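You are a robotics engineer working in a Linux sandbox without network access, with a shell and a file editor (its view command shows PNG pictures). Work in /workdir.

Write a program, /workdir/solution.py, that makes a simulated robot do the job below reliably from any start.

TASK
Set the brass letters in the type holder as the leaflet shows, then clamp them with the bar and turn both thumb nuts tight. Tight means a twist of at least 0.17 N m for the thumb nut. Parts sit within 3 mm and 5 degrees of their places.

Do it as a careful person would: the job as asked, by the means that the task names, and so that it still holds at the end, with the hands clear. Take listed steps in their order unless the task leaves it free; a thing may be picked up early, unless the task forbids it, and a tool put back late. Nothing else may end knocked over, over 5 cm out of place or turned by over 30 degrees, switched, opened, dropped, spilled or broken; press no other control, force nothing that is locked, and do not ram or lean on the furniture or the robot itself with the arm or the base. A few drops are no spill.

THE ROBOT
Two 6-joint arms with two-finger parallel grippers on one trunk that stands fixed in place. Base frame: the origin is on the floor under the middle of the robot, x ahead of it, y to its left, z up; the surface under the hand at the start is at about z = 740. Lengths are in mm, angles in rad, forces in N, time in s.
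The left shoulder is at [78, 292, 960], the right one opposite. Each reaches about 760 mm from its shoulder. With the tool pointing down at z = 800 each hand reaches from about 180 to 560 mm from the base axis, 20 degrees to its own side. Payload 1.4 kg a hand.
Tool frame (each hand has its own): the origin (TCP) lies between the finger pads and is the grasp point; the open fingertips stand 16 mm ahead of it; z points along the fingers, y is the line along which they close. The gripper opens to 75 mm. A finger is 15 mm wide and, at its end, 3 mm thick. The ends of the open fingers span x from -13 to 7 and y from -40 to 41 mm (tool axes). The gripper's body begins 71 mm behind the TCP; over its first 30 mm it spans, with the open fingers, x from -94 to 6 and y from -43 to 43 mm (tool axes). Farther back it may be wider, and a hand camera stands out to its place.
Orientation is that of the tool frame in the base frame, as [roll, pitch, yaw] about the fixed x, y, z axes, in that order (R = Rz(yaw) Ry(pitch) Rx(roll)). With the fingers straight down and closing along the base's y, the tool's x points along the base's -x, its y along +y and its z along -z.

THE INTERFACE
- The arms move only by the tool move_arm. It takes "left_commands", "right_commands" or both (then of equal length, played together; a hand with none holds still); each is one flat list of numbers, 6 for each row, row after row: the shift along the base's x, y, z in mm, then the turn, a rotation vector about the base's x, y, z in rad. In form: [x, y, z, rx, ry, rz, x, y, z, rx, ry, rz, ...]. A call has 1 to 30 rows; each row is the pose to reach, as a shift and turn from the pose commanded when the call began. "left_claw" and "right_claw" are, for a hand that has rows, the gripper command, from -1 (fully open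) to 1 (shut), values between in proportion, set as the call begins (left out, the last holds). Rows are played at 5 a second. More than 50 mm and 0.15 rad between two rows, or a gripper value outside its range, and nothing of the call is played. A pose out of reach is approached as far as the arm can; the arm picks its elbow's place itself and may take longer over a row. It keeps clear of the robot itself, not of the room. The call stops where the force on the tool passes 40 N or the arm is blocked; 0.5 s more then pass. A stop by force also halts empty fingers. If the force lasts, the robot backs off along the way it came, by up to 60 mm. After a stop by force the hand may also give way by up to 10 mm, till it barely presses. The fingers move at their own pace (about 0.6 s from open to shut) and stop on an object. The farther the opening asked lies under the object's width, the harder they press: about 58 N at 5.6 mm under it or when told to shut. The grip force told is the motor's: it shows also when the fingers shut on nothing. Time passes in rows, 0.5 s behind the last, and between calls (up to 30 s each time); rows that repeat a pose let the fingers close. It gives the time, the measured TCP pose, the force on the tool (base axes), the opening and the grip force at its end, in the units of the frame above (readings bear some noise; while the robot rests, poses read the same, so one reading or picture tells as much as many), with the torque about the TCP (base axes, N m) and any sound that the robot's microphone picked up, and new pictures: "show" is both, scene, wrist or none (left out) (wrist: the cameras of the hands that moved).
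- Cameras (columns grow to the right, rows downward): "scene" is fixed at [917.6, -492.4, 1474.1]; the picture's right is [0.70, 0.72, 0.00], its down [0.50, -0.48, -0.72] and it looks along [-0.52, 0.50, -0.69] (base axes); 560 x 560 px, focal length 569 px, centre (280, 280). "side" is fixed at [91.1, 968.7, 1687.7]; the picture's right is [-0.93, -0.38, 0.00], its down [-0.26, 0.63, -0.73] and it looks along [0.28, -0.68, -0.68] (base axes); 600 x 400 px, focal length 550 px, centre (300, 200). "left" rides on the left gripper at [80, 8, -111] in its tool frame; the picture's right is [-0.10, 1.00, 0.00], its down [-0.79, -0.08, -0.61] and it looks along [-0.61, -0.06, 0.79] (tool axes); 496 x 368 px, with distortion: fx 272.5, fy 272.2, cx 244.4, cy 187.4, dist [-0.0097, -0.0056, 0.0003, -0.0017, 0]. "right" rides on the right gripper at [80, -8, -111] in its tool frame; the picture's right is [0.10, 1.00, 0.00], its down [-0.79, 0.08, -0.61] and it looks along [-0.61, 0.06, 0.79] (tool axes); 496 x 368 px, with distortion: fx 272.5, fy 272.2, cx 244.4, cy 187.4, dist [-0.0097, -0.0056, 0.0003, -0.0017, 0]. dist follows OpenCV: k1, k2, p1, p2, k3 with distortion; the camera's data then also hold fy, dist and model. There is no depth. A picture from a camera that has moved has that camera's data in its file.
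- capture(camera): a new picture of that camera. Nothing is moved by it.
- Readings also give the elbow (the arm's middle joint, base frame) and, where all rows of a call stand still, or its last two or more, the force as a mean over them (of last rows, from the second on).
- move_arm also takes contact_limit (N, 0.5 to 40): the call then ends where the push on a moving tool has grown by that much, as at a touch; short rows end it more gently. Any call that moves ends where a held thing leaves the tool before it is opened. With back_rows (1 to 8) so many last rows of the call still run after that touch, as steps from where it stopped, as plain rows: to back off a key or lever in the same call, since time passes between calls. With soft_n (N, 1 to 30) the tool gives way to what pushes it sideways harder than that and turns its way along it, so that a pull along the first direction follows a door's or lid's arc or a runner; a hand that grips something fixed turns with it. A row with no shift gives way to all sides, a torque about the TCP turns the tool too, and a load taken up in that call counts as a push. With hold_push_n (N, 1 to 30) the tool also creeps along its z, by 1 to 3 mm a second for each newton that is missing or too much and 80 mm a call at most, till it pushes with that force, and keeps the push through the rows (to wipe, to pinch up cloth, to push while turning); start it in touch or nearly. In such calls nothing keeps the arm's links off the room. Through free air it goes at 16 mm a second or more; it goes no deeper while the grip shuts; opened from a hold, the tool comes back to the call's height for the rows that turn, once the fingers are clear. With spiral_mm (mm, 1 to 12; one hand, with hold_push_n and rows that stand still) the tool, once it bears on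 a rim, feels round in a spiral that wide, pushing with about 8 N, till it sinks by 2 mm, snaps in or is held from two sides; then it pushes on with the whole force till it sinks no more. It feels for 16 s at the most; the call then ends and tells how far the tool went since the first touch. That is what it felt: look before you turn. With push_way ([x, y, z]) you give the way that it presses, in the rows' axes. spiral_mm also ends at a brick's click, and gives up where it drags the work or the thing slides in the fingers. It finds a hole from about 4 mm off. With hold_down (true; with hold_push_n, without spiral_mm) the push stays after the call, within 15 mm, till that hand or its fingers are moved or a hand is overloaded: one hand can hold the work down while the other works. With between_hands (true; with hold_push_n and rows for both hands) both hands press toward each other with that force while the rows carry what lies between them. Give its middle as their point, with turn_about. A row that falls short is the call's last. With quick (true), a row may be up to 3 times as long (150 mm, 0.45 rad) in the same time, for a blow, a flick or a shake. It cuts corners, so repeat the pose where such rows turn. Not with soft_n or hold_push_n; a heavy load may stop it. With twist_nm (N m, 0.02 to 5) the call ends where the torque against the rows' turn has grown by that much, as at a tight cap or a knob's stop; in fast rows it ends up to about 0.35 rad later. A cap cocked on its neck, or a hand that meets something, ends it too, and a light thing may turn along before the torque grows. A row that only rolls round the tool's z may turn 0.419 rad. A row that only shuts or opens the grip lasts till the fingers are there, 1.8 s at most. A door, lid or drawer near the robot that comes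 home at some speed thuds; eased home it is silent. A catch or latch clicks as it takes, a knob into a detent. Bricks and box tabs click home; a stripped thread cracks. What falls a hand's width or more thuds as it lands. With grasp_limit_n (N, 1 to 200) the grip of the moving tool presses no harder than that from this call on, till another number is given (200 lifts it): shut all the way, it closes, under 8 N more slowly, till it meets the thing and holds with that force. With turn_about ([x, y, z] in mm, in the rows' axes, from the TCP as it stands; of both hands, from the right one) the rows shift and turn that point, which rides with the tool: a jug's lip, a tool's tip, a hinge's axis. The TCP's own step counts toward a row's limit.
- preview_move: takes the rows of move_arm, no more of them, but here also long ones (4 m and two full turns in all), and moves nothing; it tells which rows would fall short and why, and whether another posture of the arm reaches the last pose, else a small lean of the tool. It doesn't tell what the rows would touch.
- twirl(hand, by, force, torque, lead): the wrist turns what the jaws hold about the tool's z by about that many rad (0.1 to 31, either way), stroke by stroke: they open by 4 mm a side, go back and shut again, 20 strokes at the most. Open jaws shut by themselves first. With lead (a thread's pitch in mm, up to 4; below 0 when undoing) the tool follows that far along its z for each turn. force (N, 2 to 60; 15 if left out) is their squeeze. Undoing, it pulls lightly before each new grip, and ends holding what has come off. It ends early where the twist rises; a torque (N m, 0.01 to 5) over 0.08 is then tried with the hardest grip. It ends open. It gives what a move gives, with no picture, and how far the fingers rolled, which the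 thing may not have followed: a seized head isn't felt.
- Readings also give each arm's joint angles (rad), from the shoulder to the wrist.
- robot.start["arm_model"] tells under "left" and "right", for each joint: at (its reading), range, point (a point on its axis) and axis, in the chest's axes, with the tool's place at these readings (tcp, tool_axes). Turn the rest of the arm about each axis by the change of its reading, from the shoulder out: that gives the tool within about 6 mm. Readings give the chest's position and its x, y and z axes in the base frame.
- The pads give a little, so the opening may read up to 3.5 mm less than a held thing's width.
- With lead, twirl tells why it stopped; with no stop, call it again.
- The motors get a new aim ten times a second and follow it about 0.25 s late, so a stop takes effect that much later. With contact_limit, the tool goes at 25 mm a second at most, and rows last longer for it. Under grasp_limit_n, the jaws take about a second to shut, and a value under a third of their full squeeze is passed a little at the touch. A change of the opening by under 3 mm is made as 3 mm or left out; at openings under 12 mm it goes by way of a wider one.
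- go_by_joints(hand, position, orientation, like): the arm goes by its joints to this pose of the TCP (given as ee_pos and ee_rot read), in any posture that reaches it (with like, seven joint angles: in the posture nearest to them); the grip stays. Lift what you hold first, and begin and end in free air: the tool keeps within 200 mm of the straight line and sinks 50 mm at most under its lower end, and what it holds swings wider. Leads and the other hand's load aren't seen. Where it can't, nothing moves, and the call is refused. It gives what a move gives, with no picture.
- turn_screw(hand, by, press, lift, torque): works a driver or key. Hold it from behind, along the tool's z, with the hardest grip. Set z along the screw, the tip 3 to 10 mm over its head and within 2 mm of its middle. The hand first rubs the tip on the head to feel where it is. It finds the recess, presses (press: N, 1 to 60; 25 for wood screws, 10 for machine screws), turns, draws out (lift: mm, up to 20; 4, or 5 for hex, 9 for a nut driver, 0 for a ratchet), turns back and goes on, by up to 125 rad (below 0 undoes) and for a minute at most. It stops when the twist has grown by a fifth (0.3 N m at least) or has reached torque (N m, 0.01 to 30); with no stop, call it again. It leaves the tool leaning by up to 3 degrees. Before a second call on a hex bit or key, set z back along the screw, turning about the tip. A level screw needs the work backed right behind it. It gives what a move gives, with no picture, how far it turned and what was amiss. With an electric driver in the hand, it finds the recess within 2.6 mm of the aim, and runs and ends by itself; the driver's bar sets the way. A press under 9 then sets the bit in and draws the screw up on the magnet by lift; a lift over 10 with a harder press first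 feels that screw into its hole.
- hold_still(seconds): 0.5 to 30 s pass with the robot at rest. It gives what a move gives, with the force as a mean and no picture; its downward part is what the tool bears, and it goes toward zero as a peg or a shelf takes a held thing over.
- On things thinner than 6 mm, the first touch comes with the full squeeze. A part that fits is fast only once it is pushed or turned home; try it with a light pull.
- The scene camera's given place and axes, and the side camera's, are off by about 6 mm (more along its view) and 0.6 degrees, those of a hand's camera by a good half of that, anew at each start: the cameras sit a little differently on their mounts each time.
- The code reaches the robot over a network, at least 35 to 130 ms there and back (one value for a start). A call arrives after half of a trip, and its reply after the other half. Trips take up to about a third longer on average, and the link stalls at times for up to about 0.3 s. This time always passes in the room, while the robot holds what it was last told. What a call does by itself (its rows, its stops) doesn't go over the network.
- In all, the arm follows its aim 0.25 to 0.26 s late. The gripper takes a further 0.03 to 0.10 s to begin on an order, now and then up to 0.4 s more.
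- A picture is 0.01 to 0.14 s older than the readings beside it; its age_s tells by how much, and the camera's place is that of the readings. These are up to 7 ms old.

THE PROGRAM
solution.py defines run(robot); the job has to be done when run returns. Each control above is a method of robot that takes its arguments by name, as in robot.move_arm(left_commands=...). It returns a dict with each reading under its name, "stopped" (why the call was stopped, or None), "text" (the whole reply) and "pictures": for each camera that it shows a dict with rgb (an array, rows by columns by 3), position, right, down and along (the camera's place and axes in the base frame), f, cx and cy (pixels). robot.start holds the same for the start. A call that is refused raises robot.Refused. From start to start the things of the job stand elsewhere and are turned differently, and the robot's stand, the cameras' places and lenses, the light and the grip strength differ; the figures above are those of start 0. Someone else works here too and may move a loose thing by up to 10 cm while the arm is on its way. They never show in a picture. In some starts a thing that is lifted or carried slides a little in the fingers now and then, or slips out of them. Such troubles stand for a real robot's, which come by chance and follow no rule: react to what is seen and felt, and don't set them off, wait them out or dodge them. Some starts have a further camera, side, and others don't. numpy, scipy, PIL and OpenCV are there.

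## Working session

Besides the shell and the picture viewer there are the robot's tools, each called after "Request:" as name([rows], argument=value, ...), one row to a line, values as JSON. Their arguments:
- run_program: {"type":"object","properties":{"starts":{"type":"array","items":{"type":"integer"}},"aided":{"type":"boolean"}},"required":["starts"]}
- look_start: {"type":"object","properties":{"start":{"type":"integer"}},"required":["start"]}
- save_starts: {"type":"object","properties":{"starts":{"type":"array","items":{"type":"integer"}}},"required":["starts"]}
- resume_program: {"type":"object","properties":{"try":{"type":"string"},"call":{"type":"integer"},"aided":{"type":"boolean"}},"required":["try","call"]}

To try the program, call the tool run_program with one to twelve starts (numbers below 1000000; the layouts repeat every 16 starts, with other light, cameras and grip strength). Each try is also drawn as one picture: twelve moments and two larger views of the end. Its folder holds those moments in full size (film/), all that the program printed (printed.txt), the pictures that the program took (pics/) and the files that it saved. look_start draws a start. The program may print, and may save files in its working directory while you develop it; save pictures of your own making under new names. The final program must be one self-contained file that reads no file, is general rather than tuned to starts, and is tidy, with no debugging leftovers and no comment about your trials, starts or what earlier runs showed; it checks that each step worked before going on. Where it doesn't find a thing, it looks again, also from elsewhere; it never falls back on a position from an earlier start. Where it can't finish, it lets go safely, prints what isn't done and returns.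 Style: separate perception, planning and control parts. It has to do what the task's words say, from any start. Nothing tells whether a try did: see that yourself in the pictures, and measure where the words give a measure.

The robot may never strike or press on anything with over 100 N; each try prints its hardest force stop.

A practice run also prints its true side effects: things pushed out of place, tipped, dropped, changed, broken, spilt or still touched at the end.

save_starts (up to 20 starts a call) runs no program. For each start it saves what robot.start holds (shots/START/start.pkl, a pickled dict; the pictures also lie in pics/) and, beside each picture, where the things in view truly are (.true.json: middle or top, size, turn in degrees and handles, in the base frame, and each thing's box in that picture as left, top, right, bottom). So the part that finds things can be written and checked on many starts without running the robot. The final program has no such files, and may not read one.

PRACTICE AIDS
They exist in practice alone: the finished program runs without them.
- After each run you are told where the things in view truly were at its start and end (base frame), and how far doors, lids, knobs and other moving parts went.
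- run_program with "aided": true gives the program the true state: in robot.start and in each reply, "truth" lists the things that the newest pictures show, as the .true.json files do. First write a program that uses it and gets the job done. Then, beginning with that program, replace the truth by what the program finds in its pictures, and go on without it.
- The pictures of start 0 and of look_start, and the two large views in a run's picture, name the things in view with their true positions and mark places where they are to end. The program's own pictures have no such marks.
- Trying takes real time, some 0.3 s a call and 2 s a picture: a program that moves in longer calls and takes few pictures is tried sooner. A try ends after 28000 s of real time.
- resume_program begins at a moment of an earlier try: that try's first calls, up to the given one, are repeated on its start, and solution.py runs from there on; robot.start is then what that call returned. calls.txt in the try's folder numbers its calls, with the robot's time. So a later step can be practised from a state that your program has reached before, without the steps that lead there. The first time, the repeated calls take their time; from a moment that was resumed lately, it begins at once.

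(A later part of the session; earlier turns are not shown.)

```bash
cd /workdir && cat src/35_fit.py
```

```text
# ======================================================================================
# Perception: reading and fitting single parts
# ======================================================================================


def pieces_of(kind, place):
    return [carry(place, piece) for piece in SHAPES[kind].pieces]


@lru_cache(maxsize=4000)
def draw_face(kind, slant, blur):
    """The top and the walls of a face's relief as seen aslant, and the grid on which they are given."""
    slant, top = np.array(slant), ink(kind)
    level, relief = (NUT_HEIGHT, 0.0) if kind == "nut" else (TYPE_HEIGHT, TYPE_HEIGHT - BODY_HEIGHT)
    walls = np.max([np.roll(top, np.round(slant * relief * k / 3 / GRAIN).astype(int), (0, 1)) for k in range(4)], 0)
    span = np.arange(-12, 13) * GRAIN / blur
    offsets = grid(span, span)
    kernel = np.exp(-0.5 * ((offsets @ inv(np.eye(2) + np.outer(slant, slant))) * offsets).sum(1))
    drawn = cv2.filter2D(np.dstack([top, walls - top]), -1, (kernel / kernel.sum()).reshape(len(span), -1))
    half = (7.5, 7.5) if kind == "nut" else (BODY_DEPTH / 2 - 1.4, WIDTHS[kind] / 2 - 1.4)
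    xs, ys = (3 * (np.arange(-int(h / CELL), int(h / CELL) + 1) + round(s * relief / CELL)) for h, s in zip(half, slant))
    drawn = drawn[np.ix_((xs + SHEET).clip(0, 2 * SHEET), (ys + SHEET).clip(0, 2 * SHEET))]
    return drawn[..., 0], drawn[..., 1], grid(xs * GRAIN, ys * GRAIN, [level]).astype(np.float32)


def face_sight(view, place):
    """How a view sees the face of a part: the cosine, the slant, and the blur in mm."""
    sight = carry(inv(place), view.eye) - 25 * Z
    slant = np.round(10 * sight[:2] / max(sight[2], 0.25 * norm(sight))) / 10
    return unit(sight)[2], tuple(slant), round(0.95 * norm(sight) / view.focal[0], 1)


def evidence(kind, likeness):
    """How strongly a likeness speaks for a kind; a narrow glyph explains less than a wide one."""
    return -np.log(1.03 - max(likeness, 0) ** 2) * WIDTHS.get(kind, 18.0) ** 0.5


def read_face(view, place, reach, kinds, turns, hidden=None):
    """Search the plane of a face for glyphs. Gives for each kind its likeness and pose, the best first."""
    span = np.arange(-int((reach + 14) / CELL), int((reach + 14) / CELL) + 1) * CELL
    plane = grid(span, span, [NUT_HEIGHT if "nut" in kinds else TYPE_HEIGHT])
    best = {kind: (kind, -1.0, place) for kind in kinds}
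    for frame in place @ spin(Z, np.asarray(turns, float)):
        pixels = view.project(carry(frame, plane))
        patch = view.sample(view.shine, pixels).reshape(len(span), -1)
        unseen = cv2.blur((~view.shows(pixels, hidden)).reshape(patch.shape).astype(np.float32), (19, 19)) > 0.15
        for kind in kinds:
            top, walls, points = draw_face(kind, *face_sight(view, frame)[1:])
            score = cv2.matchTemplate(patch, top + 0.5 * walls, cv2.TM_CCOEFF_NORMED)
            i, j = np.array(top.shape) // 2
            xs, ys = span[i:-i] - points[:, 0].mean(), span[j:-j] - points[:, 1].mean()
            score[unseen[i:-i, j:-j] | (np.hypot(xs[:, None], ys) > reach)] = -1
            row, column = np.unravel_index(np.argmax(score), score.shape)
            if score[row, column] > best[kind][1]:
                best[kind] = kind, float(score[row, column]), frame @ pose((xs[row], ys[column], 0))
    return sorted(best.values(), key=lambda entry: -evidence(*entry[:2]))


def face_equations(view, kind, place, hidden):
    """The likeness of a face, and points on it with their misfits, slopes and weights; None if it is not seen."""
    cosine, slant, blur = face_sight(view, place)
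    if cosine < 0.25:
        return None
    top, walls, local = draw_face(kind, slant, blur)
    blur /= cosine ** 0.5
    inset = np.c_[local[:, :2] - local[0, :2], local[-1, :2] - local[:, :2]]
    rim = np.exp(-0.5 * ((inset + 0.5) / (blur + 0.2)) ** 2)  # stray light from the face's four edges
    points = carry(place, local)
    pixels = view.project(points)
    seen = view.shows(pixels, hidden)
    if seen.mean() < 0.65:
        return None
    top, walls, local, rim, points, pixels = (a[seen] for a in (top.ravel(), walls.ravel(), local, rim, points, pixels))
    values = view.sample(view.shine, pixels).astype(float)
    gains = np.linalg.lstsq(np.c_[top, walls, top ** 0, rim], values, rcond=1e-3)[0]
    shade = top + walls * np.clip(gains[1] / max(gains[0], 1), 0, 0.9)
    likeness = float(np.corrcoef(shade, values + 1e-4 * shade)[0, 1])
    gradient = np.stack([view.sample(view.shine, pixels + d) - view.sample(view.shine, pixels - d)
                         for d in np.eye(2) / 2], -1)
    centre = carry(place, SHAPES[kind].middle)
    rows = np.einsum("ni,nij->nj", (gradient[:, None] @ view.slope(points))[:, 0], lever(points - centre))
    basis = np.linalg.qr(np.c_[shade, top ** 0, shade[:, None] * local[:, :2], rim])[0]
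    rest, rows = values - basis @ (basis.T @ values), rows - basis @ (basis.T @ rows)
    noise = rest.std() + 1e-3
    return likeness, rest, rows, trust(rest, 4 * noise) * (0.25 / blur / noise) ** 2


def passage(origins, ways, low, high):
    """Where lines enter and leave a box; they miss it if they would leave before they enter."""
    ends = np.sort((np.array([low, high])[:, None] - origins) / (ways + 1e-9), 0)
    return ends[0].max(-1), ends[1].min(-1)


def silhouette(view, kind, place):
    """The edges along which a part stands out from its background."""
    shape = SHAPES[kind]
    sight = unit(carry(inv(place), view.eye) - shape.points)
    first, second = (sight * shape.first).sum(1), (sight * shape.second).sum(1)
    keep = first * second < 0
    if kind in WIDTHS:  # a block's face is dark, and brass behind brass shows no edge
        keep &= (shape.points[:, 2] < BODY_HEIGHT - 0.01) | (sight[:, 2] < 0)
    outward = unit(shape.first * abs(second)[:, None] + shape.second * abs(first)[:, None])
    if kind in WIDTHS:
        for low, high in shape.boxes:
            keep &= np.greater(*passage(shape.points + 0.5 * outward, sight, low, high))
    return Outline(shape.points - 0.4 * outward, shape.along, outward, np.full(len(keep), BRASS))[keep].at(place)


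@dataclass
class Fit:
    """A part's pose in a view, with how well its face and its outline agree there (NaN: not seen)."""

    kind: str
    pose: np.ndarray
    face: float
    outline: float


FREE = np.diag([6, 6, 6, 0.2, 0.2, 0.2])
LEVEL = np.diag([6, 6, 0, 0, 0, 0.2])


def fit_part(view, kind, place, spread, masks=(None, None), reaches=(4, 3, 2, 2, 2), face=True):
    """Refine a part's pose from its face and its outline.

    The columns of spread are the steps, about the part's middle, by which the pose may be off.
    The masks hold the pixels that cannot show the face, and those that cannot show the outline.
    """
    middle = pose(SHAPES[kind].middle)
    start, z = place @ middle, np.zeros(spread.shape[1])
    for reach in reaches:
        outline = silhouette(view, kind, place)
        expected = view.shows(view.project(outline.points), masks[1]).sum()
        good, found, normal = view.trace(outline, reach, masks[1])
        misfit, slope = view.misfit(outline.points[good], found[good], normal[good])
        rows = np.einsum("ni,nij->nj", slope, lever(outline.points[good] - carry(place, SHAPES[kind].middle)))
        parts = [(misfit, rows, trust(misfit, max(1.2, reach / 1.5)) / 1.5 ** 2)]
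        glyph = face_equations(view, kind, place, masks[0]) if face else None
        residual, rows, weight = map(np.concatenate, zip(*parts, *([glyph[1:]] if glyph else [])))
        rows = rows @ spread
        z = z - np.linalg.solve(rows.T @ (rows * weight[:, None]) + np.eye(len(z)), rows.T @ (weight * residual) + z)
        place = nudge(start, spread @ z) @ inv(middle)
    share = trust(misfit, 2.0).sum() / expected if expected > 10 else np.nan
    return Fit(kind, place, glyph[0] if glyph else np.nan, share)


def cover(view, kind, place, masks):
    """How much of a part's picture is brass, how much of a band round it, and how much of it shows."""
    body = view.paint(pieces_of(kind, place))
    band = (cv2.dilate(body, np.ones((7, 7), np.uint8)) > body) & (masks[1] == 0)
    inside = (body > 0) & (masks[0] == 0)
    showing = view.shows(view.project(carry(place, SHAPES[kind].points)), masks[0]).mean()
    return view.brass[inside].sum() / max(inside.sum(), 1), view.brass[band].sum() / max(band.sum(), 1), showing


def agreement(view, fit, masks):
    """How well the brass in a view agrees with a fit; a block's face is to be mostly dark."""
    face, glaring = 0 * view.hidden, 0.0
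    if fit.kind in WIDTHS and face_sight(view, fit.pose)[0] > 0.15:
        face = view.paint([carry(fit.pose, grid([-9, 9], np.multiply([-0.5, 0.5], WIDTHS[fit.kind]), [BODY_HEIGHT]))])
        shown = face > masks[0]
        glaring = max(view.brass[shown].sum() / (shown.sum() + 30) - 0.65, 0)
    inside, round_it, _ = cover(view, fit.kind, fit.pose, (masks[0] | face, masks[1]))
    return (np.nan_to_num(fit.outline) + inside - round_it - glaring) / 2


def match_outlines(view, guesses, reach, blocked):
    """Shift each guess (kind, pose) over the table to where its picture covers the brass best; best first."""
    centre = view.project(carry(guesses[0][1], SHAPES[guesses[0][0]].middle))
    scale = view.focal[0] / norm(guesses[0][1][:3, 3] - view.eye)
    small, large = int(24 * scale) + 4, int((24 + reach) * scale) + 4
    window = lambda image, half: cv2.getRectSubPix(image, (2 * half + 1,) * 2, tuple(map(float, np.round(centre))))
    votes = window(((2 * view.brass - 1) * (blocked == 0)).astype(np.float32), large)
    found = []
    for kind, place in guesses:
        body = window(view.paint(pieces_of(kind, place)), small)
        band = cv2.dilate(body, np.ones((5, 5), np.uint8)) - body
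        score = cv2.matchTemplate(votes, (body - 0.5 * band).astype(np.float32), cv2.TM_CCORR)
        shift = np.array(np.unravel_index(np.argmax(score), score.shape))[::-1] - (large - small)
        middle = carry(place, SHAPES[kind].middle)
        found.append((score.max(), kind, shifted(place, view.on_level(view.project(middle) + shift, middle[2]) - middle)))
    return [entry[1:] for entry in sorted(found, key=lambda entry: -entry[0])]


def fit_bar(views, place, spread, masks, reaches=(8, 5, 3, 2)):
    """Refine the bar's pose in several views at once."""
    z, start = np.zeros(spread.shape[1]), place
    for reach in reaches:
        outline, parts, expected = BAR_OUTLINE.at(place), [], 0
        for view, mask in zip(views, masks):
            expected += view.shows(view.project(outline.points), mask).sum()
            good, found, normal = view.trace(outline, reach, mask)
            misfit, slope = view.misfit(outline.points[good], found[good], normal[good])
            parts.append((misfit, np.einsum("ni,nij->nj", slope, lever(outline.points[good] - place[:3, 3]))))
        misfit, rows = map(np.concatenate, zip(*parts))
        rows, weight = rows @ spread, trust(misfit, max(1.0, reach / 1.5))
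        z = z - np.linalg.solve(rows.T @ (rows * weight[:, None]) + np.eye(len(z)), rows.T @ (weight * misfit) + z)
        place = nudge(start, spread @ z)
    return Fit("bar", place, np.nan, trust(misfit, 2.0).sum() / expected if expected > 20 else np.nan)
```

```bash
cd /workdir && cat src/45_world.py
```

```text
# ======================================================================================
# Perception: keeping track of the parts
# ======================================================================================


@dataclass(eq=False)
class Thing:
    """A loose part. While its face has not been read, its kind is a guess from its outline."""

    kind: str
    pose: np.ndarray
    read: bool = False
    sure: bool = False  # its face was read in a close and clear view
    grain: float = 9.0  # mm a pixel in the view that gave its pose
    seen: int = 0  # the number of the view that last showed it
    looks: int = 0
    done: bool = False
    views: list = field(default_factory=list)
    barred: list = field(default_factory=list)  # hands and grasps that failed on it where it is

    @property
    def middle(self):
        return carry(self.pose, SHAPES[self.kind].middle)

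    @property
    def upright(self):
        return self.pose[2, 2] > 0.99

    def solids(self):
        return [box(self.pose, low, high) for low, high in SHAPES[self.kind].boxes]


class World:
    """What the program believes about the table."""

    def __init__(self, start):
        self.chains = {side: Chain(start, side) for side in SIDES}
        mounts = {}
        for side in SIDES:
            turn = Rotation.from_euler("xyz", start[f"{side}_ee_rot"]).as_rotvec()
            mounts[side] = inv(pose(start[f"{side}_ee_pos"], turn)) @ camera_pose(start["pictures"][side])
        self.calibration = Calibration(self.chains, mounts)
        self.things = []
        self.views = 0
        self.lost = None  # where a part last went missing

    @property
    def holder(self):
        return self.calibration.fixture(0)

    def pieces(self):
        return [piece for thing in self.things for piece in pieces_of(thing.kind, thing.pose)]

    def walls(self):
        """The tall things that stand still."""
        return robot_solids(self.chains) + (leaflet_solids(self.holder) if self.calibration.known[0] else [])

    def space(self, without=(), holder=True):
        solids = self.walls()
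        if self.calibration.known[0] and holder:
            solids.append(box(self.holder, (-HOLDER_HALF[0], -HOLDER_HALF[1], 0), (*HOLDER_HALF, SPINE)))
            solids += [box(self.holder, (-3, y - 3, 0), (3, y + 3, STUD_TOP)) for y in (-STUD_Y, STUD_Y)]
        for index in (1, 2):
            if self.calibration.known[index]:
                solids.append(box(self.calibration.fixture(index), (*np.negative(TRAY_HALF), 0), (*TRAY_HALF, FELT - TABLE)))
        if self.calibration.known[2]:
            solids += [box(self.calibration.fixture(2), (x - 6, -100, 0), (x + 6, -50, 16)) for x in (-60, 60)]
        return Space(solids + [solid for thing in self.things if thing not in without for solid in thing.solids()])

    def grounds(self, point):
        """The heights of the level tops that a part with its middle over this point may rest on."""
        local = abs(carry(inv(self.holder), point))[:2]
        if (local < HOLDER_HALF).all():
            return [TABLE + FLOOR, TABLE + RAIL] if local[1] < ROWS[0][2] else [TABLE + RAIL]
        for index in (1, 2):
            local = abs(carry(inv(self.calibration.fixture(index)), point))[:2]
            if self.calibration.known[index] and (local < TRAY_HALF).all():
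                return [FELT]
        return [TABLE]

    def on_table(self, points):
        local = (points - self.holder[:3, 3]) @ self.holder[:3, :3]
        behind = (local[..., 0] > 146) & (abs(local[..., 1] + 38) < 215)
        return (local[..., 0] > -235) & (local[..., 0] < 260) & (abs(local[..., 1]) < 560) & ~behind

    def in_sight(self, view, point):
        """Whether a point lies over the table, with no wall between it and the camera."""
        for place, half in self.walls():
            eye, end = carry(inv(place), np.array([view.eye, point]))
            enter, leave = passage(eye[None], end - eye, -half, half)
            if max(enter[0], 0) < min(leave[0], 1):
                return False
        return bool(self.on_table(point))

    def masks(self, view, point, thing=None):
        """The pixels that other things hide in front of a point, and those that they take up at all."""
        others = [other for other in self.things if other is not thing and other.kind != "lump"
                  and (other.kind == "bar" or unit(other.middle - view.eye) @ unit(point - view.eye) > 0.9)]
        nearer = [other for other in others if other.kind != "bar"
                  and norm((other.middle - view.eye)[:2]) < norm((point - view.eye)[:2])]
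        paint = lambda things, grow: view.paint([p for t in things for p in pieces_of(t.kind, t.pose)], grow)
        return view.hidden | paint(nearer, 0), view.hidden | paint(others, 2)

    def lower(self, view, kind, place, height):
        """Move a part along the line of sight till its lowest corner is at this height."""
        ray = carry(place, SHAPES[kind].middle * (1, 1, 1.6)) - view.eye
        return shifted(place, ray * (height - carry(place, SHAPES[kind].corners)[:, 2].min()) / min(ray[2], -1.0))

    def refine(self, view, kind, place, masks, face=True):
        """Fit a part freely; if it then nearly rests on a level top, make it rest there."""
        fit = fit_part(view, kind, place, FREE, masks, face=face)
        ups = RESTS[:, 2, :3] @ fit.pose[:3, :3].T
        up = ups[np.argmax(ups[:, 2])]
        low = carry(fit.pose, SHAPES[kind].corners)[:, 2].min()
        vague = 1 + 2 * (kind == "nut")  # a disc tells little of its distance and its tilt
        if up[2] < np.cos((7 + 3 * vague) * DEG):
            if abs(low - TABLE) < 6:
                fit.pose = self.lower(view, kind, fit.pose, TABLE)
            return fit
        centre = pose(SHAPES[kind].middle * (1, 1, 1.6))
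        place = nudge(fit.pose @ centre, np.r_[0, 0, 0, np.cross(up, Z)]) @ inv(centre)
        for height in sorted((TABLE, TABLE + FLOOR, FELT, TABLE + RAIL), key=lambda height: abs(height - low)):
            laid = self.lower(view, kind, place, height)
            close = abs(height - low) < 0.03 * vague * norm(laid[:3, 3] - view.eye) + 2
            if close and height in self.grounds(carry(laid, SHAPES[kind].middle)):
                return fit_part(view, kind, laid, LEVEL, masks, (2, 2, 2), face)
        return fit

    def read(self, view, faces, reach, turns, masks, kinds=tuple(WIDTHS), least=0.935):
        """The best fit of a glyph or a nut near any of these poses of a face; None if nothing fits."""
        guesses = [guess for place in faces if face_sight(view, place)[0] > 0.35
                   for guess in read_face(view, place, reach, kinds, turns, masks[0])[:4] if guess[1] > 0.55]
        fits = [self.refine(view, kind, place, masks) for kind, _, place in guesses]
        backed = lambda fit: fit.outline > 0.7 and fit.kind != "nut" and self.grain(view, fit.pose) < 1.25
        fits = [fit for fit in fits if fit.face > least - 0.04 * backed(fit)
                and not fit.outline < 0.15 + 0.3 * (fit.kind == "nut") and cover(view, fit.kind, fit.pose, masks)[0] > 0.15]
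        return max(fits, key=lambda fit: evidence(fit.kind, fit.face), default=None)

    def guess(self, view, thing, masks):
        """The lying block or tilted nut whose outline agrees best with all close views of a thing."""
        ground = self.grounds(thing.middle)[-1]
        laid = lambda kind, rest, yaws, z=ground: [
            (kind, place) for place in resting(kind, spin(Z, np.multiply(yaws, DEG)) @ rest, thing.middle, z)]
        lying = [guess for kind in "ILTV" for rest in RESTS[[1, 3]] for guess in laid(kind, rest, range(0, 360, 15))]
        on_face = [guess for kind in "ILTV" for guess in laid(kind, RESTS[5], range(0, 180, 20))]
        nuts = laid("nut", RESTS[0], [0]) + laid("nut", RESTS[1], range(0, 180, 20))
        nuts += [guess for tilt in (22, 38) for guess in laid("nut", spin(X, tilt * DEG), range(0, 360, 30), TABLE)]
        guesses = [(thing.kind, thing.pose)] * (thing.kind != "lump") + match_outlines(view, lying, 14, masks[1])[:7]
        flip = lambda kind, place: nudge(place @ pose(SHAPES[kind].middle), np.pi * np.eye(6)[5]) @ pose(-SHAPES[kind].middle)
        guesses += [(kind, flip(kind, place)) for kind, place in guesses[:4]]
        guesses += match_outlines(view, on_face, 14, masks[1])[:2] + match_outlines(view, nuts, 14, masks[1])[:5]
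        thing.views = thing.views[-3:] + [view]
        all_masks, scored = [self.masks(seen, thing.middle, thing) for seen in thing.views], []
        for kind, place in guesses:
            scores = []
            for seen, seen_masks in zip(thing.views, all_masks):
                fit = fit_part(seen, kind, place, LEVEL, seen_masks, (4, 2, 2), face=False)
                scores.append(agreement(seen, fit, seen_masks))
                place = fit.pose
            scored.append((np.mean(scores), kind, place))
        return sorted(scored, key=lambda entry: -entry[0])

    def identify(self, view, thing):
        """Try to tell what an unread thing is."""
        masks, ground = self.masks(view, thing.middle, thing), self.grounds(thing.middle)[-1]
        under = lambda height: pose(view.on_level(view.project(thing.middle), ground + 0.6 * height) * (1, 1, 0) + ground * Z)
        fit = self.read(view, [under(NUT_HEIGHT)], 14, [0], masks, ("nut",))
        fit = fit or self.read(view, [under(TYPE_HEIGHT)], 18, np.arange(0, 360, 15) * DEG, masks)
        if not fit and norm(thing.middle - view.eye) < 240:
            guesses = self.guess(view, thing, masks)
            ends = [place @ end for _, kind, place in guesses[:4] if kind != "nut" and abs(place[2, 2]) < 0.5
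                    for end in (np.eye(4), pose(BODY_HEIGHT * Z, np.pi * X))]
            fit = self.read(view, ends, 8, np.arange(4) * np.pi / 2, masks)
            nuts = [place for _, kind, place in guesses[:3] if kind == "nut"]
            fit = fit or self.read(view, nuts, 6, [0], masks, ("nut",))
            score, thing.kind, thing.pose = guesses[0]
            if score < 0.5:
                thing.kind, thing.pose = "lump", resting("lump", RESTS[0], thing.middle, ground)
        if fit:
            self.take(thing, view, fit)

    def take(self, thing, view, fit):
        thing.kind, thing.pose, thing.read, thing.views = fit.kind, fit.pose, True, []
        thing.grain, thing.seen = self.grain(view, fit.pose), self.views
        thing.sure |= thing.grain < 1.1 and fit.face > 0.96

    @staticmethod
    def grain(view, place):
        return norm(place[:3, 3] - view.eye) / view.focal[0] / max(face_sight(view, place)[0], 0.3) ** 0.5

    def follow(self, view, thing):
        """Check a known thing against a view. Tells whether it is still there."""
        masks = self.masks(view, thing.middle, thing)
        inside, _, showing = cover(view, thing.kind, thing.pose, masks)
        if showing < 0.8:
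            return True
        if inside < 0.08:
            return False
        if thing.done:
            return True
        if not thing.read:
            self.identify(view, thing)
            thing.seen = self.views
            return True
        grain, cosine = self.grain(view, thing.pose), face_sight(view, thing.pose)[0]
        if cosine > 0.4 and grain < 1.3:
            kinds = (thing.kind,) if thing.sure or thing.kind == "nut" or grain > 1.1 * thing.grain else tuple(WIDTHS)
            fit = self.read(view, [thing.pose], 6, [0], masks, kinds, 0.85 if thing.sure else 0.935)
            if fit and (grain < max(1.3 * thing.grain, 0.8) or norm(fit.pose[:3, 3] - thing.pose[:3, 3]) > 5):
                self.take(thing, view, fit)
            return bool(fit) or showing < 0.97 or cosine < 0.6
        if not thing.upright and norm(thing.middle - view.eye) < 220:
            fit = self.refine(view, thing.kind, thing.pose, masks, face=False)
            if fit.outline > 0.55:
                thing.pose, thing.seen = fit.pose, self.views
            return not fit.outline < 0.25
        return True

    def discover(self, view):
        """Add the brass in a view that no known thing explains."""
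        for _ in range(20):
            known = view.paint(self.pieces(), 4)
            loose = ((view.brass > 0.6) & (known == 0) & (view.hidden == 0)).astype(np.uint8)
            loose = cv2.morphologyEx(cv2.morphologyEx(loose, cv2.MORPH_OPEN, np.ones((2, 2))), cv2.MORPH_CLOSE, np.ones((5, 5)))
            depth = cv2.distanceTransform(loose, cv2.DIST_L2, 3)
            count, labels, stats, centres = cv2.connectedComponentsWithStats(loose)
            blobs = []
            for label in range(1, count):
                own = depth * (labels == label)
                core = np.argwhere(own > 0.7 * own.max())[:, ::-1]
                pixel = core[np.argmin(norm(core - centres[label]))]
                point = view.on_level(pixel, TABLE + 18)
                scale = norm(point - view.eye) / view.focal[0]
                if (own.max() * scale > 4.5 and 130 < stats[label, 4] * scale ** 2 < 5000 and scale < 1.35
                        and unit(view.eye - point)[2] > 0.55 and self.in_sight(view, point)):
                    blobs.append((scale, point))
            blobs = [blob for blob in blobs if all(norm((blob[1] - thing.middle)[:2]) > 14 for thing in self.things)]
            if not blobs:
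                return
            point = min(blobs, key=lambda blob: blob[0])[1]
            self.things.append(Thing("lump", resting("lump", RESTS[0], point, self.grounds(point)[-1]), seen=self.views))
            self.identify(view, self.things[-1])
            self.merge(self.things[-1])

    def find_bar(self, views):
        """Search views for a bright strip with the bar's outline."""
        steel = lambda rgb: np.minimum(rgb.min(-1), 170) / 170 * ~is_blue(rgb)
        on_tray = lambda points: (abs(carry(inv(self.calibration.fixture(2)), points)[..., :2]) < TRAY_HALF).all(-1)
        for near, height in ((on_tray, FELT + 8), (self.on_table, FELT), (self.on_table, TABLE + RAIL + 12)):
            tried = []
            for _ in range(3):
                fresh = lambda points: near(points) & np.all([depth_in(points, solid) > 0 for solid in tried], 0)
                found, _ = find_patch(views, steel, np.array(BAR_HALF), height + BAR_HEIGHT, 3.0, fresh, range(0, 180, 3))
                place = pose((*found[:2], height), found[2] * Z)
                fit = fit_bar(views, place, self.bar_spread(place, 3.0), [view.hidden for view in views], (12, 8, 5, 3, 2))
                if fit.outline > 0.66:
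                    self.things = [thing for thing in self.things if thing.kind != "bar"] + [Thing("bar", fit.pose, True)]
                    return self.things[-1]
                tried.append(box(place, (-25, -160, -50), (25, 160, 50)))
        return None

    @staticmethod
    def bar_spread(place, scale):
        return np.kron(np.eye(2), place[:3, :3]) * [3, 3, 2, 0.01, 0.001, 0.02] * scale

    def find_held(self, view, thing):
        """Where a held part sits between the fingers; None if it does not show."""
        spread = np.kron(np.eye(2), view.tool[:3, :3]) * [4, 0.3, 2.5, 0.008, 0.1, 0.008]
        if thing.kind == "bar":
            fit = fit_bar([view], thing.pose, spread, [view.hidden])
            return fit if fit.outline > 0.5 else None
        if not thing.read:
            return None
        masks, starts = (view.hidden, view.hidden), [thing.pose]
        if face_sight(view, thing.pose)[0] > 0.35:
            starts.append(read_face(view, thing.pose, 9, (thing.kind,), [0], view.hidden)[0][2])
        fits = [fit_part(view, thing.kind, start, spread, masks, (8, 5, 3, 2, 2)) for start in starts]
        fit = max(fits, key=lambda fit: np.nan_to_num(fit.face) + 0.1 * np.nan_to_num(fit.outline))
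        return fit if fit.face > 0.88 or (fit.outline > 0.4 and not fit.face < 0.7) else None

    def pinpoint(self, view, thing):
        """A thing's pose as it stands to the camera of this view, trusting the picture more than the heights."""
        masks = self.masks(view, thing.middle, thing)
        fit = fit_part(view, thing.kind, thing.pose, np.diag([4, 4, 1.5, 0.01, 0.01, 0.08]), masks, (3, 2, 2), thing.read)
        return fit.pose if fit.face > 0.9 or fit.outline > 0.5 else thing.pose

    def on_holder(self, thing):
        """Whether a part reaches over the holder, or stands hard by its slots."""
        points = abs(carry(inv(self.holder) @ thing.pose, SHAPES[thing.kind].points))
        return bool((points[:, :2] < np.add(HOLDER_HALF, (4, 0))).all(1).any())

    def stands(self, view, kind, place):
        """Whether a view shows this letter within the tolerance of this pose; None if it cannot tell."""
        if cover(view, kind, place, (view.hidden, view.hidden))[2] < 0.95 or face_sight(view, place)[0] < 0.6:
            return None
        _, likeness, found = read_face(view, place, 6, (kind,), [0], view.hidden)[0]
        fit = fit_part(view, kind, found, LEVEL, (view.hidden, 1 + view.hidden), (2, 2, 2))
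        error = gap(fit.pose, place)
        return fit.face > 0.85 and norm(error[:3]) < 2.8 and norm(error[3:]) < 5 * DEG

    def crowded(self, place, kind):
        """Whether a part at this pose would meet another."""
        points = carry(place, SHAPES[kind].points)
        return any(depth_in(points, solid).min() < 4 for thing in self.things for solid in thing.solids())

    def settled(self, thing):
        """The pose to which a part falls that was let go on an edge."""
        turn = shifted(thing.pose, -thing.pose[:3, 3])
        ups = RESTS[:, 2, :3] @ turn[:3, :3].T
        axis = np.cross(ups[np.argmax(ups[:, 2])], Z)
        fallen = thing.middle + 17 * np.cross(axis, Z)
        return resting(thing.kind, spin(unit(axis), np.arcsin(norm(axis))) @ turn, fallen, self.grounds(fallen)[0])

    def merge(self, thing):
        """Drop what is known of others that take up the place of this thing."""
        reach = lambda other: 22 if other.kind == "lump" and thing.read else 11
        self.things = [other for other in self.things if other is thing or other.kind == "bar"
                       or norm((other.middle - thing.middle)[:2]) > reach(other)]

    def observe(self, view):
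        """Bring the things up to date with a view."""
        self.views += 1
        for thing in sorted(self.things, key=lambda thing: (not thing.read, norm(thing.middle - view.eye))):
            near = norm(thing.middle - view.eye) < 370 and unit(view.eye - thing.middle)[2] > 0.35
            if thing not in self.things or thing.kind == "bar" or not near:
                continue
            if view.shows(view.project(thing.middle)) and self.in_sight(view, thing.middle):
                if not self.follow(view, thing):
                    self.things.remove(thing)
                    self.lost = thing.middle if thing.read else self.lost
                elif thing.seen == self.views:
                    self.merge(thing)
        self.discover(view)
```

```bash
cd /workdir && cat src/50_space.py src/55_route.py src/60_grasp.py
```

```text
# ======================================================================================
# Planning: free space
# ======================================================================================

CRUISE = TABLE + 62  # above this height nothing loose stands on the table


def box(place, low, high):
    """A box given by its extent in a frame: pose of its middle and half sizes."""
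    low, high = np.array(low, float), np.array(high, float)
    return place @ pose((low + high) / 2), (high - low) / 2


def corners(solid):
    return carry(solid[0], grid([-1, 1], [-1, 1], [-1, 1]) * solid[1])


def depth_in(points, solid):
    """Signed distance of points from a box."""
    over = abs((points - solid[0][:3, 3]) @ solid[0][:3, :3]) - solid[1]
    return norm(np.maximum(over, 0)) + np.minimum(over.max(-1), 0)


def hand_points(opening):
    """Balls (x, y, z, radius; tool frame) that stand for the fingers, the gripper and the camera."""
    balls = []
    for z in (15, 12, 9, 6, 3, 0, -5, -10, -22, -36, -50, -62):
        far, thick = np.interp(z, *FLARE) + 1, np.interp(z, (-62, -36, -10, 15), (30, 15, 8, 2))
        xs = np.linspace(6, far, int((6 - far) / 14) + 2)
        for y in {opening / 2 + 1, opening / 2 + thick - 1}:
            balls.append(grid(xs, [-y, y], [z], [1 if z > -20 else 3]))
    balls.append(grid(np.linspace(-86, -2, 5), np.linspace(-36, 36, 4), [-80], [10]))
    balls.append(grid([-44], [0], [-115, -145, -175], [33]))
    balls.append(grid(np.linspace(0, 66, 5), [0], [-126], [9]))
    balls.append([[87, 0, -120, 22]])
    return np.vstack(balls)


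class Space:
    """The obstacles round the hands, as boxes."""

    def __init__(self, solids):
        self.solids = list(solids)

    def distances(self, tools, balls, up_to=30.0):
        """For each tool pose, the distance of each of these balls from the nearest obstacle."""
        tools = np.asarray(tools)
        points = carry(tools.reshape(-1, 4, 4), balls[:, :3]).reshape(-1, 3)
        radius = np.tile(balls[:, 3], len(points) // len(balls))
        least = np.minimum(points[:, 2] - TABLE - radius, up_to)
        low = np.flatnonzero(points[:, 2] - radius < CRUISE + up_to)
        for solid in self.solids:
            span = corners(solid)
            near = low if span[:, 2].max() < CRUISE else np.arange(len(points))
            for axis in range(3):
                apart = abs(points[near, axis] - solid[0][axis, 3]) - radius[near]
                near = near[apart < np.ptp(span[:, axis]) / 2 + up_to]
            least[near] = np.minimum(least[near], depth_in(points[near], solid) - radius[near])
        return least.reshape(*tools.shape[:-2], len(balls))

    def clearance(self, tools, balls):
        return self.distances(tools, balls).min(-1)

    def room(self, tools, opening):
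        """The clearance of a hand at work; its body is to keep farther off than its fingertips."""
        balls = hand_points(opening)
        return (self.distances(tools, balls, 18.0) - 6.0 * (balls[:, 2] < -15)).min(-1)


def robot_solids(chains):
    """The plate that carries the arms, and the arms' feet."""
    solids = [box(np.eye(4), (-150, -440, 794), (157, 440, 859))]
    for chain in chains.values():
        for turn in (0, 45 * DEG):
            solids.append(box(pose(chain.base, turn * Z), (-48, -48, -100), (48, 48, 120)))
    return solids


def leaflet_solids(holder):
    """The leaflet stands behind the holder and leans away from it."""
    return [box(holder @ pose((146, 0, 0), 30 * DEG * Y), (0, -255, -20), (200, 180, 320))]


def joint_line(a, b, step=0.085):
    """Joint path from a to b that starts and ends gently."""
    count = int(np.max(abs(b - a) * [1.3, 1.3, 1.1, 0.8, 0.8, 0.7]) / step * 1.3) + 3
    t = np.arange(1, count + 1) / count
    return a + np.outer(0.4 * t + 0.6 * t * t * (3 - 2 * t), b - a)


def plan_route(calibration, side, space, balls, start, goal):
    """Joint paths from start to goal that keep clear of everything, the best first."""
    chain = calibration.chains[side]
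    ends = calibration.tool(side, np.array([start, goal]))
    ways = [[]]
    for shift in ((0, 0, 35), (0, 0, 80), (45, 0, 30), (80, 0, 70)):
        lifted = calibration.joints(side, shifted(ends, shift))
        lifted = [q for q in lifted if chain.slack(q) > 0.03]
        ways += [[q] for q in lifted] + [lifted]
    for azimuth in (start[0], (start[0] + goal[0]) / 2, goal[0]):
        middle = np.array([azimuth, 0.15, 1.65, 1.15, 0, (start[5] + goal[5]) / 2])
        ways += [way[:1] + [middle] + way[1:] for way in ways[:13:3]]
    needed = min(14.0, space.clearance(ends, balls).min() - 0.5)
    for way in ways:
        stops = [start, *way, goal]
        path = np.vstack([joint_line(a, b) for a, b in zip(stops, stops[1:])])
        tools = calibration.tool(side, path)
        from_ends = norm(tools[:, None, :3, 3] - ends[:, :3, 3]).min(1)
        if (space.clearance(tools, balls) >= np.minimum(needed + 0.2 * from_ends, 16.0)).all():
            yield path


def plan_vantage(calibration, side, space, balls, q, target, distance, sight=-Z, yaw=None):
    """Joint angles from which the camera sees a target well, looking along `sight` if it can; best first."""
    chain, mount = calibration.chains[side], calibration.mount(side)
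    yaws, pitches, rolls = (grid(np.arange(-180, 180, 15), np.arange(-45, 46, 10), np.arange(-45, 46, 15)) * DEG).T
    tools = pointing_down((0, 0, 0), yaws, pitches) @ spin(X, rolls)
    ray = unit(np.array([-0.33, 0, 1]))
    tools[:, :3, 3] = target - tools[:, :3, :3] @ (mount[:3, 3] + distance * ray)
    joints = calibration.joints(side, tools)
    cost = np.arccos(np.clip(tools[:, :3, :3] @ ray @ sight, -1, 1)) + 0.06 * np.nan_to_num(norm(joints - q))
    if yaw is not None:
        cost += 0.5 * abs(np.angle(np.exp(1j * (yaws - yaw))))
    order = [k for k in np.argsort(cost) if chain.slack(joints[k]) > 0.1 and joints[k, 2] > 0.55][:150]
    if not order:
        return []
    low = (carry(tools[order], balls[:, :3])[..., 2] - balls[:, 3]).min(1)
    beam = np.c_[mount[:3, 3] + np.outer(np.arange(20, distance - 45, 10), ray), np.zeros(len(np.arange(20, distance - 45, 10)))]
    clear = (space.clearance(tools[order], balls) > 15) & (space.clearance(tools[order], beam) > 6)
    return joints[order][clear & (low > CRUISE - 8)]


# ======================================================================================
# Planning: grasps, and putting a part down on the way to take it anew
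# ======================================================================================

LIFT = 46.0  # parts are approached and left straight upward, by this much
TIPPED = 15 * DEG  # a block let go at this tilt falls flat
SLOT_TILT = 10  # degrees: a block enters its slot with one edge of its foot first
MARGINS = ((2.5, 12.0), (0.0, 8.0))  # clearance, and opening beyond the part's width: as a rule, and at a pinch


@lru_cache(maxsize=None)
def grasps_of(kind):
    """Ways to hold a part: tool poses in its frame, the widths between the pads, and their costs."""
    if kind in ("nut", "lump"):
        frames = [(pose(5 * Z, yaw * DEG * Z), 2 * SHAPES[kind].corners[0, 0]) for yaw in range(0, 180, 15)]
    elif kind == "bar":
        frames = [(pose(3 * Z, np.pi / 2 * Z), 2 * BAR_HALF[0])]
    else:
        frames = [(pose(19 * Z, np.pi / 2 * Z), BODY_DEPTH), (pose(18 * Z), WIDTHS[kind]),
                  (pose(TYPE_HEIGHT / 2 * Z, np.pi / 2 * X), TYPE_HEIGHT)]
    ranges = (range(-180, 180, 10), (-5, 0, 5), (-4, 0)) if kind in WIDTHS else (range(-90, 91, 10), [0], (-1, 1, 3))
    flip, pitch, aside, deeper = grid((0, np.pi), *ranges).T
    ways = pointing_down(0 * Z, flip, pitch * DEG) @ pose(np.c_[aside, 0 * aside, deeper - TIP])
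    tools = np.concatenate([frame @ ways for frame, _ in frames])
    widths = np.repeat([width for _, width in frames], len(ways))
    if kind not in WIDTHS:
        return tools, widths, np.tile(0.15 * (3 - deeper), len(frames))
    pad = grid(np.arange(-24, 7, 2), [0], np.arange(-11, 16, 2))
    pad = carry(tools, pad[pad[:, 0] > np.interp(pad[:, 2], *FLARE)])
    area = 4 * np.any([((pad > low) & (pad < high)).all(-1) for low, high in SHAPES[kind].boxes], 0).sum(1)
    on_foot = ((pad[..., 2] < FOOT_HEIGHT + 3) & (abs(pad[..., 1]) < WIDTHS[kind] / 2 + 3)).any(1)
    keep = (area > 60) & ~(on_foot & (abs(tools[:, 0, 1]) > 0.5))
    return tools[keep], widths[keep], (45 / area[keep]) ** 2 + 0.15 * abs(tools[keep, 2, 1])


def strain(calibration, side, tools):
    """How awkward tool poses are for an arm; infinite where it cannot take them."""
    q = calibration.joints(side, tools)
    slack = calibration.chains[side].slack(q)
    stretch = np.nan_to_num(q[..., 2]) - 0.24
    cost = 0.4 * np.exp(-np.maximum(slack, 0) / 0.12) + 0.6 * np.exp(-np.maximum(stretch - 0.2, 0) / 0.2)
    return np.where((slack > 0.07) & (stretch > 0.24), cost, np.inf)


def standoff(tools):
    """Where a hand comes from and goes back to: straight up, but along its fingers close to the robot's plate."""
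    back = tools[..., :3, 2] / tools[..., 2:3, 2]
    return shifted(tools, LIFT * np.where(tools[..., :1, 3] < 220, back, Z))


def grasp_costs(world, thing, places, least, play, ways=None):
    """The cost of each grasp with each arm, for a part at each of these poses."""
    grasps, widths = (ways or grasps_of(thing.kind))[:2]
    space, walls = world.space([thing]), Space(robot_solids(world.chains))
    tools = np.asarray(places)[:, None] @ grasps
    costs = np.full((len(tools), len(SIDES), len(grasps)), np.inf)
    at, which = np.nonzero(tools[..., 2, 2] < -np.cos(57 * DEG))
    tools = np.array([tools[at, which], standoff(tools[at, which])])
    strains = np.array([strain(world.calibration, side, tools).max(0) for side in SIDES]).T
    for width in set(widths):
        some = (widths[which] == width) & np.isfinite(strains).any(1)
        if some.any():
            low, high = tools[:, some]
            room = np.minimum(space.room(low, width + play), walls.room(high, width + play))
            cost = 0.5 * np.exp(-np.maximum(room, 0) / 3) + 0.25 * np.arccos(np.minimum(-low[:, 2, 2], 1)) ** 2
            costs[at[some], :, which[some]] = strains[some] + np.where(room > least, cost, np.inf)[:, None]
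    return costs


def free_spots(world, thing):
    """Points on the table or a tray with room round them, near each arm and between both."""
    spots = grid(np.arange(255, 480, 20), np.arange(-420, 421, 20), [TABLE])
    spots = spots[carry(inv(world.holder), spots)[:, 0] > -195]
    room = np.full(len(spots), 90.0)
    for index, half in enumerate((HOLDER_HALF, TRAY_HALF, TRAY_HALF)):
        depth = depth_in(spots, box(world.calibration.fixture(index), (*np.negative(half), -200), (*half, 200)))
        room = np.minimum(room, abs(depth) + 20 if index else depth)
        spots[depth < 0, 2] = FELT
    for solid in world.space([thing]).solids:
        if TABLE + 12 < corners(solid)[:, 2].max() < CRUISE:
            room = np.minimum(room, depth_in(spots + 8 * Z, solid))
    chosen = []
    for anchor in ((300, 0), (340, 0), (350, 200), (350, -200)):
        apart = np.min([norm(spots - spot) for spot in chosen + [0 * Z]], 0)
        merit = np.where((room > 45) & (apart > 50), room - 0.3 * norm(spots[:, :2] - anchor), -np.inf)
        if np.isfinite(merit.max()):
            chosen.append(spots[np.argmax(merit)])
    return chosen


def releases(thing):
    """The tilts at which a part can be let go on its way; one that is turned over may fall the last bit."""
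    rest = int(np.argmax(RESTS[:, 2, :3] @ thing.pose[2, :3]))
    if thing.kind == "nut" and not thing.upright:
        return pose(turn=[0 * X, 2 * TIPPED * X, np.pi * X])
    if rest == 0:
        return RESTS[:1]
    if rest == 5:
        return pose(turn=[(np.pi / 2 + TIPPED) * X, (LEAN + TIPPED) * Y, np.pi * X])
    return np.array([RESTS[rest], spin(unit(gap(RESTS[rest], RESTS[0])[3:]), TIPPED), RESTS[0]])


def stopovers(world, thing, rests):
    """Poses of a part with these tilts on the free spots."""
    turns = (spin(Z, np.arange(0, 360, 20 if thing.kind in WIDTHS else 30) * DEG)[:, None] @ rests).reshape(-1, 4, 4)
    return np.reshape([resting(thing.kind, turns, spot, spot[2]) for spot in free_spots(world, thing)], (-1, 4, 4))


@dataclass
class Move:
    """One pick and place, and the cost of the whole way of which it is the first step."""

    thing: Thing
    side: str
    grasp: np.ndarray
    width: float
    play: float
    target: np.ndarray
    last: bool
    cost: float


def plan_move(world, thing, goals, goal_costs):
    """The first move of the cheapest way to bring a part to one of its goal poses; None if there is none."""
    grasps, widths, effort = grasps_of(thing.kind)
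    for penalty, (least, play) in enumerate(MARGINS):
        taking = grasp_costs(world, thing, [thing.pose], least, play)[0] + 1 + effort + penalty
        for side, grasp in thing.barred:
            taking[SIDES.index(side), norm(gap(grasps, grasp)[:, 3:]) < 5 * DEG] = np.inf
        places, ending = goals, goal_costs
        if np.isfinite(taking.min()) and (taking + ending).min() > 2.6 + penalty and thing.kind != "bar":
            stops = stopovers(world, thing, releases(thing))
            costs = grasp_costs(world, thing, stops, least + 1, play)
            places = np.concatenate([goals, stops])
            for _ in range(3):
                onward = (costs + 1 + effort + ending.min(0)).min((1, 2))
                ending = np.concatenate([goal_costs, costs + onward[:, None, None]])
        total = taking + ending
        place, arm, k = np.unravel_index(np.argmin(total), total.shape)
        if np.isfinite(total.min()):
            return Move(thing, SIDES[arm], grasps[k], widths[k], play, places[place], place < len(goals), total.min())
    return None


def plan_aside(world, side, thing, hold, width):
    """Poses in which a held part can be put down out of the way, the best first."""
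    stops = stopovers(world, thing, releases(thing))
    costs = grasp_costs(world, thing, stops, 0.5, 8.0, (inv(hold)[None], np.array([width])))[:, SIDES.index(side), 0]
    costs = costs + 1 - stops[:, 2, 2] + norm(stops[:, :3, 3] - thing.middle) / 1000
    return [stops[k] for k in np.argsort(costs)[:4] if np.isfinite(costs[k])]


def plan_away(world, thing):
    """The next move toward standing a part upright on a free spot, where it is easy to see and to take."""
    goals = stopovers(world, thing, RESTS[:1] if thing.kind in WIDTHS else releases(thing))
    return plan_move(world, thing, goals, grasp_costs(world, thing, goals, 2.0, 9.0))


def plan_search(world, centre):
    """Points from above which the whole table is seen, the nearest to a centre first."""
    spots = carry(world.holder, grid(np.arange(-170, 200, 120), np.arange(-480, 481, 160), [20]))
    spots = spots[world.on_table(spots) & (spots[:, 0] > 200)]
    return [centre * (1, 1, 0) + (TABLE + 20) * Z, *spots[np.argsort(norm(spots - centre))]]


def slot_places(word, side, half):
    """The letters of a word, each with its pose in the holder when its row is closed up."""
    ends = np.cumsum([WIDTHS[letter] for letter in word]) - half
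    x = side * (SLOT_INNER + SLOT_OUTER) / 2
    return [(letter, pose((x, end - WIDTHS[letter] / 2, FLOOR))) for letter, end in zip(word, ends)]


def in_slot(world, goal, x, y, z, tilt=0.0, away=0.0):
    """A block's pose near its goal: shifted, its top leaning toward the robot and away from its neighbour."""
    axes = world.holder[:3, :3]
    return nudge(goal, np.r_[axes @ (x, y, z), axes @ (-away * DEG, -tilt * DEG, 0)])


def plan_letter(world, thing, place):
    """The next move toward setting a block in its slot, held so that the fingers stay off its neighbours."""
    goals = world.holder @ place @ spin(Z, np.array([0, np.pi][:1 + (thing.kind in "OI")]))
    costs = np.maximum(grasp_costs(world, thing, goals, 1.2, 0.0),
                       grasp_costs(world, thing, in_slot(world, goals, 0, 3, RAIL - FLOOR, SLOT_TILT), 0.5, 0.0))
    costs[..., abs(grasps_of(thing.kind)[0][:, 0, 1]) < 0.5] = np.inf
    return plan_move(world, thing, goals, costs)
```

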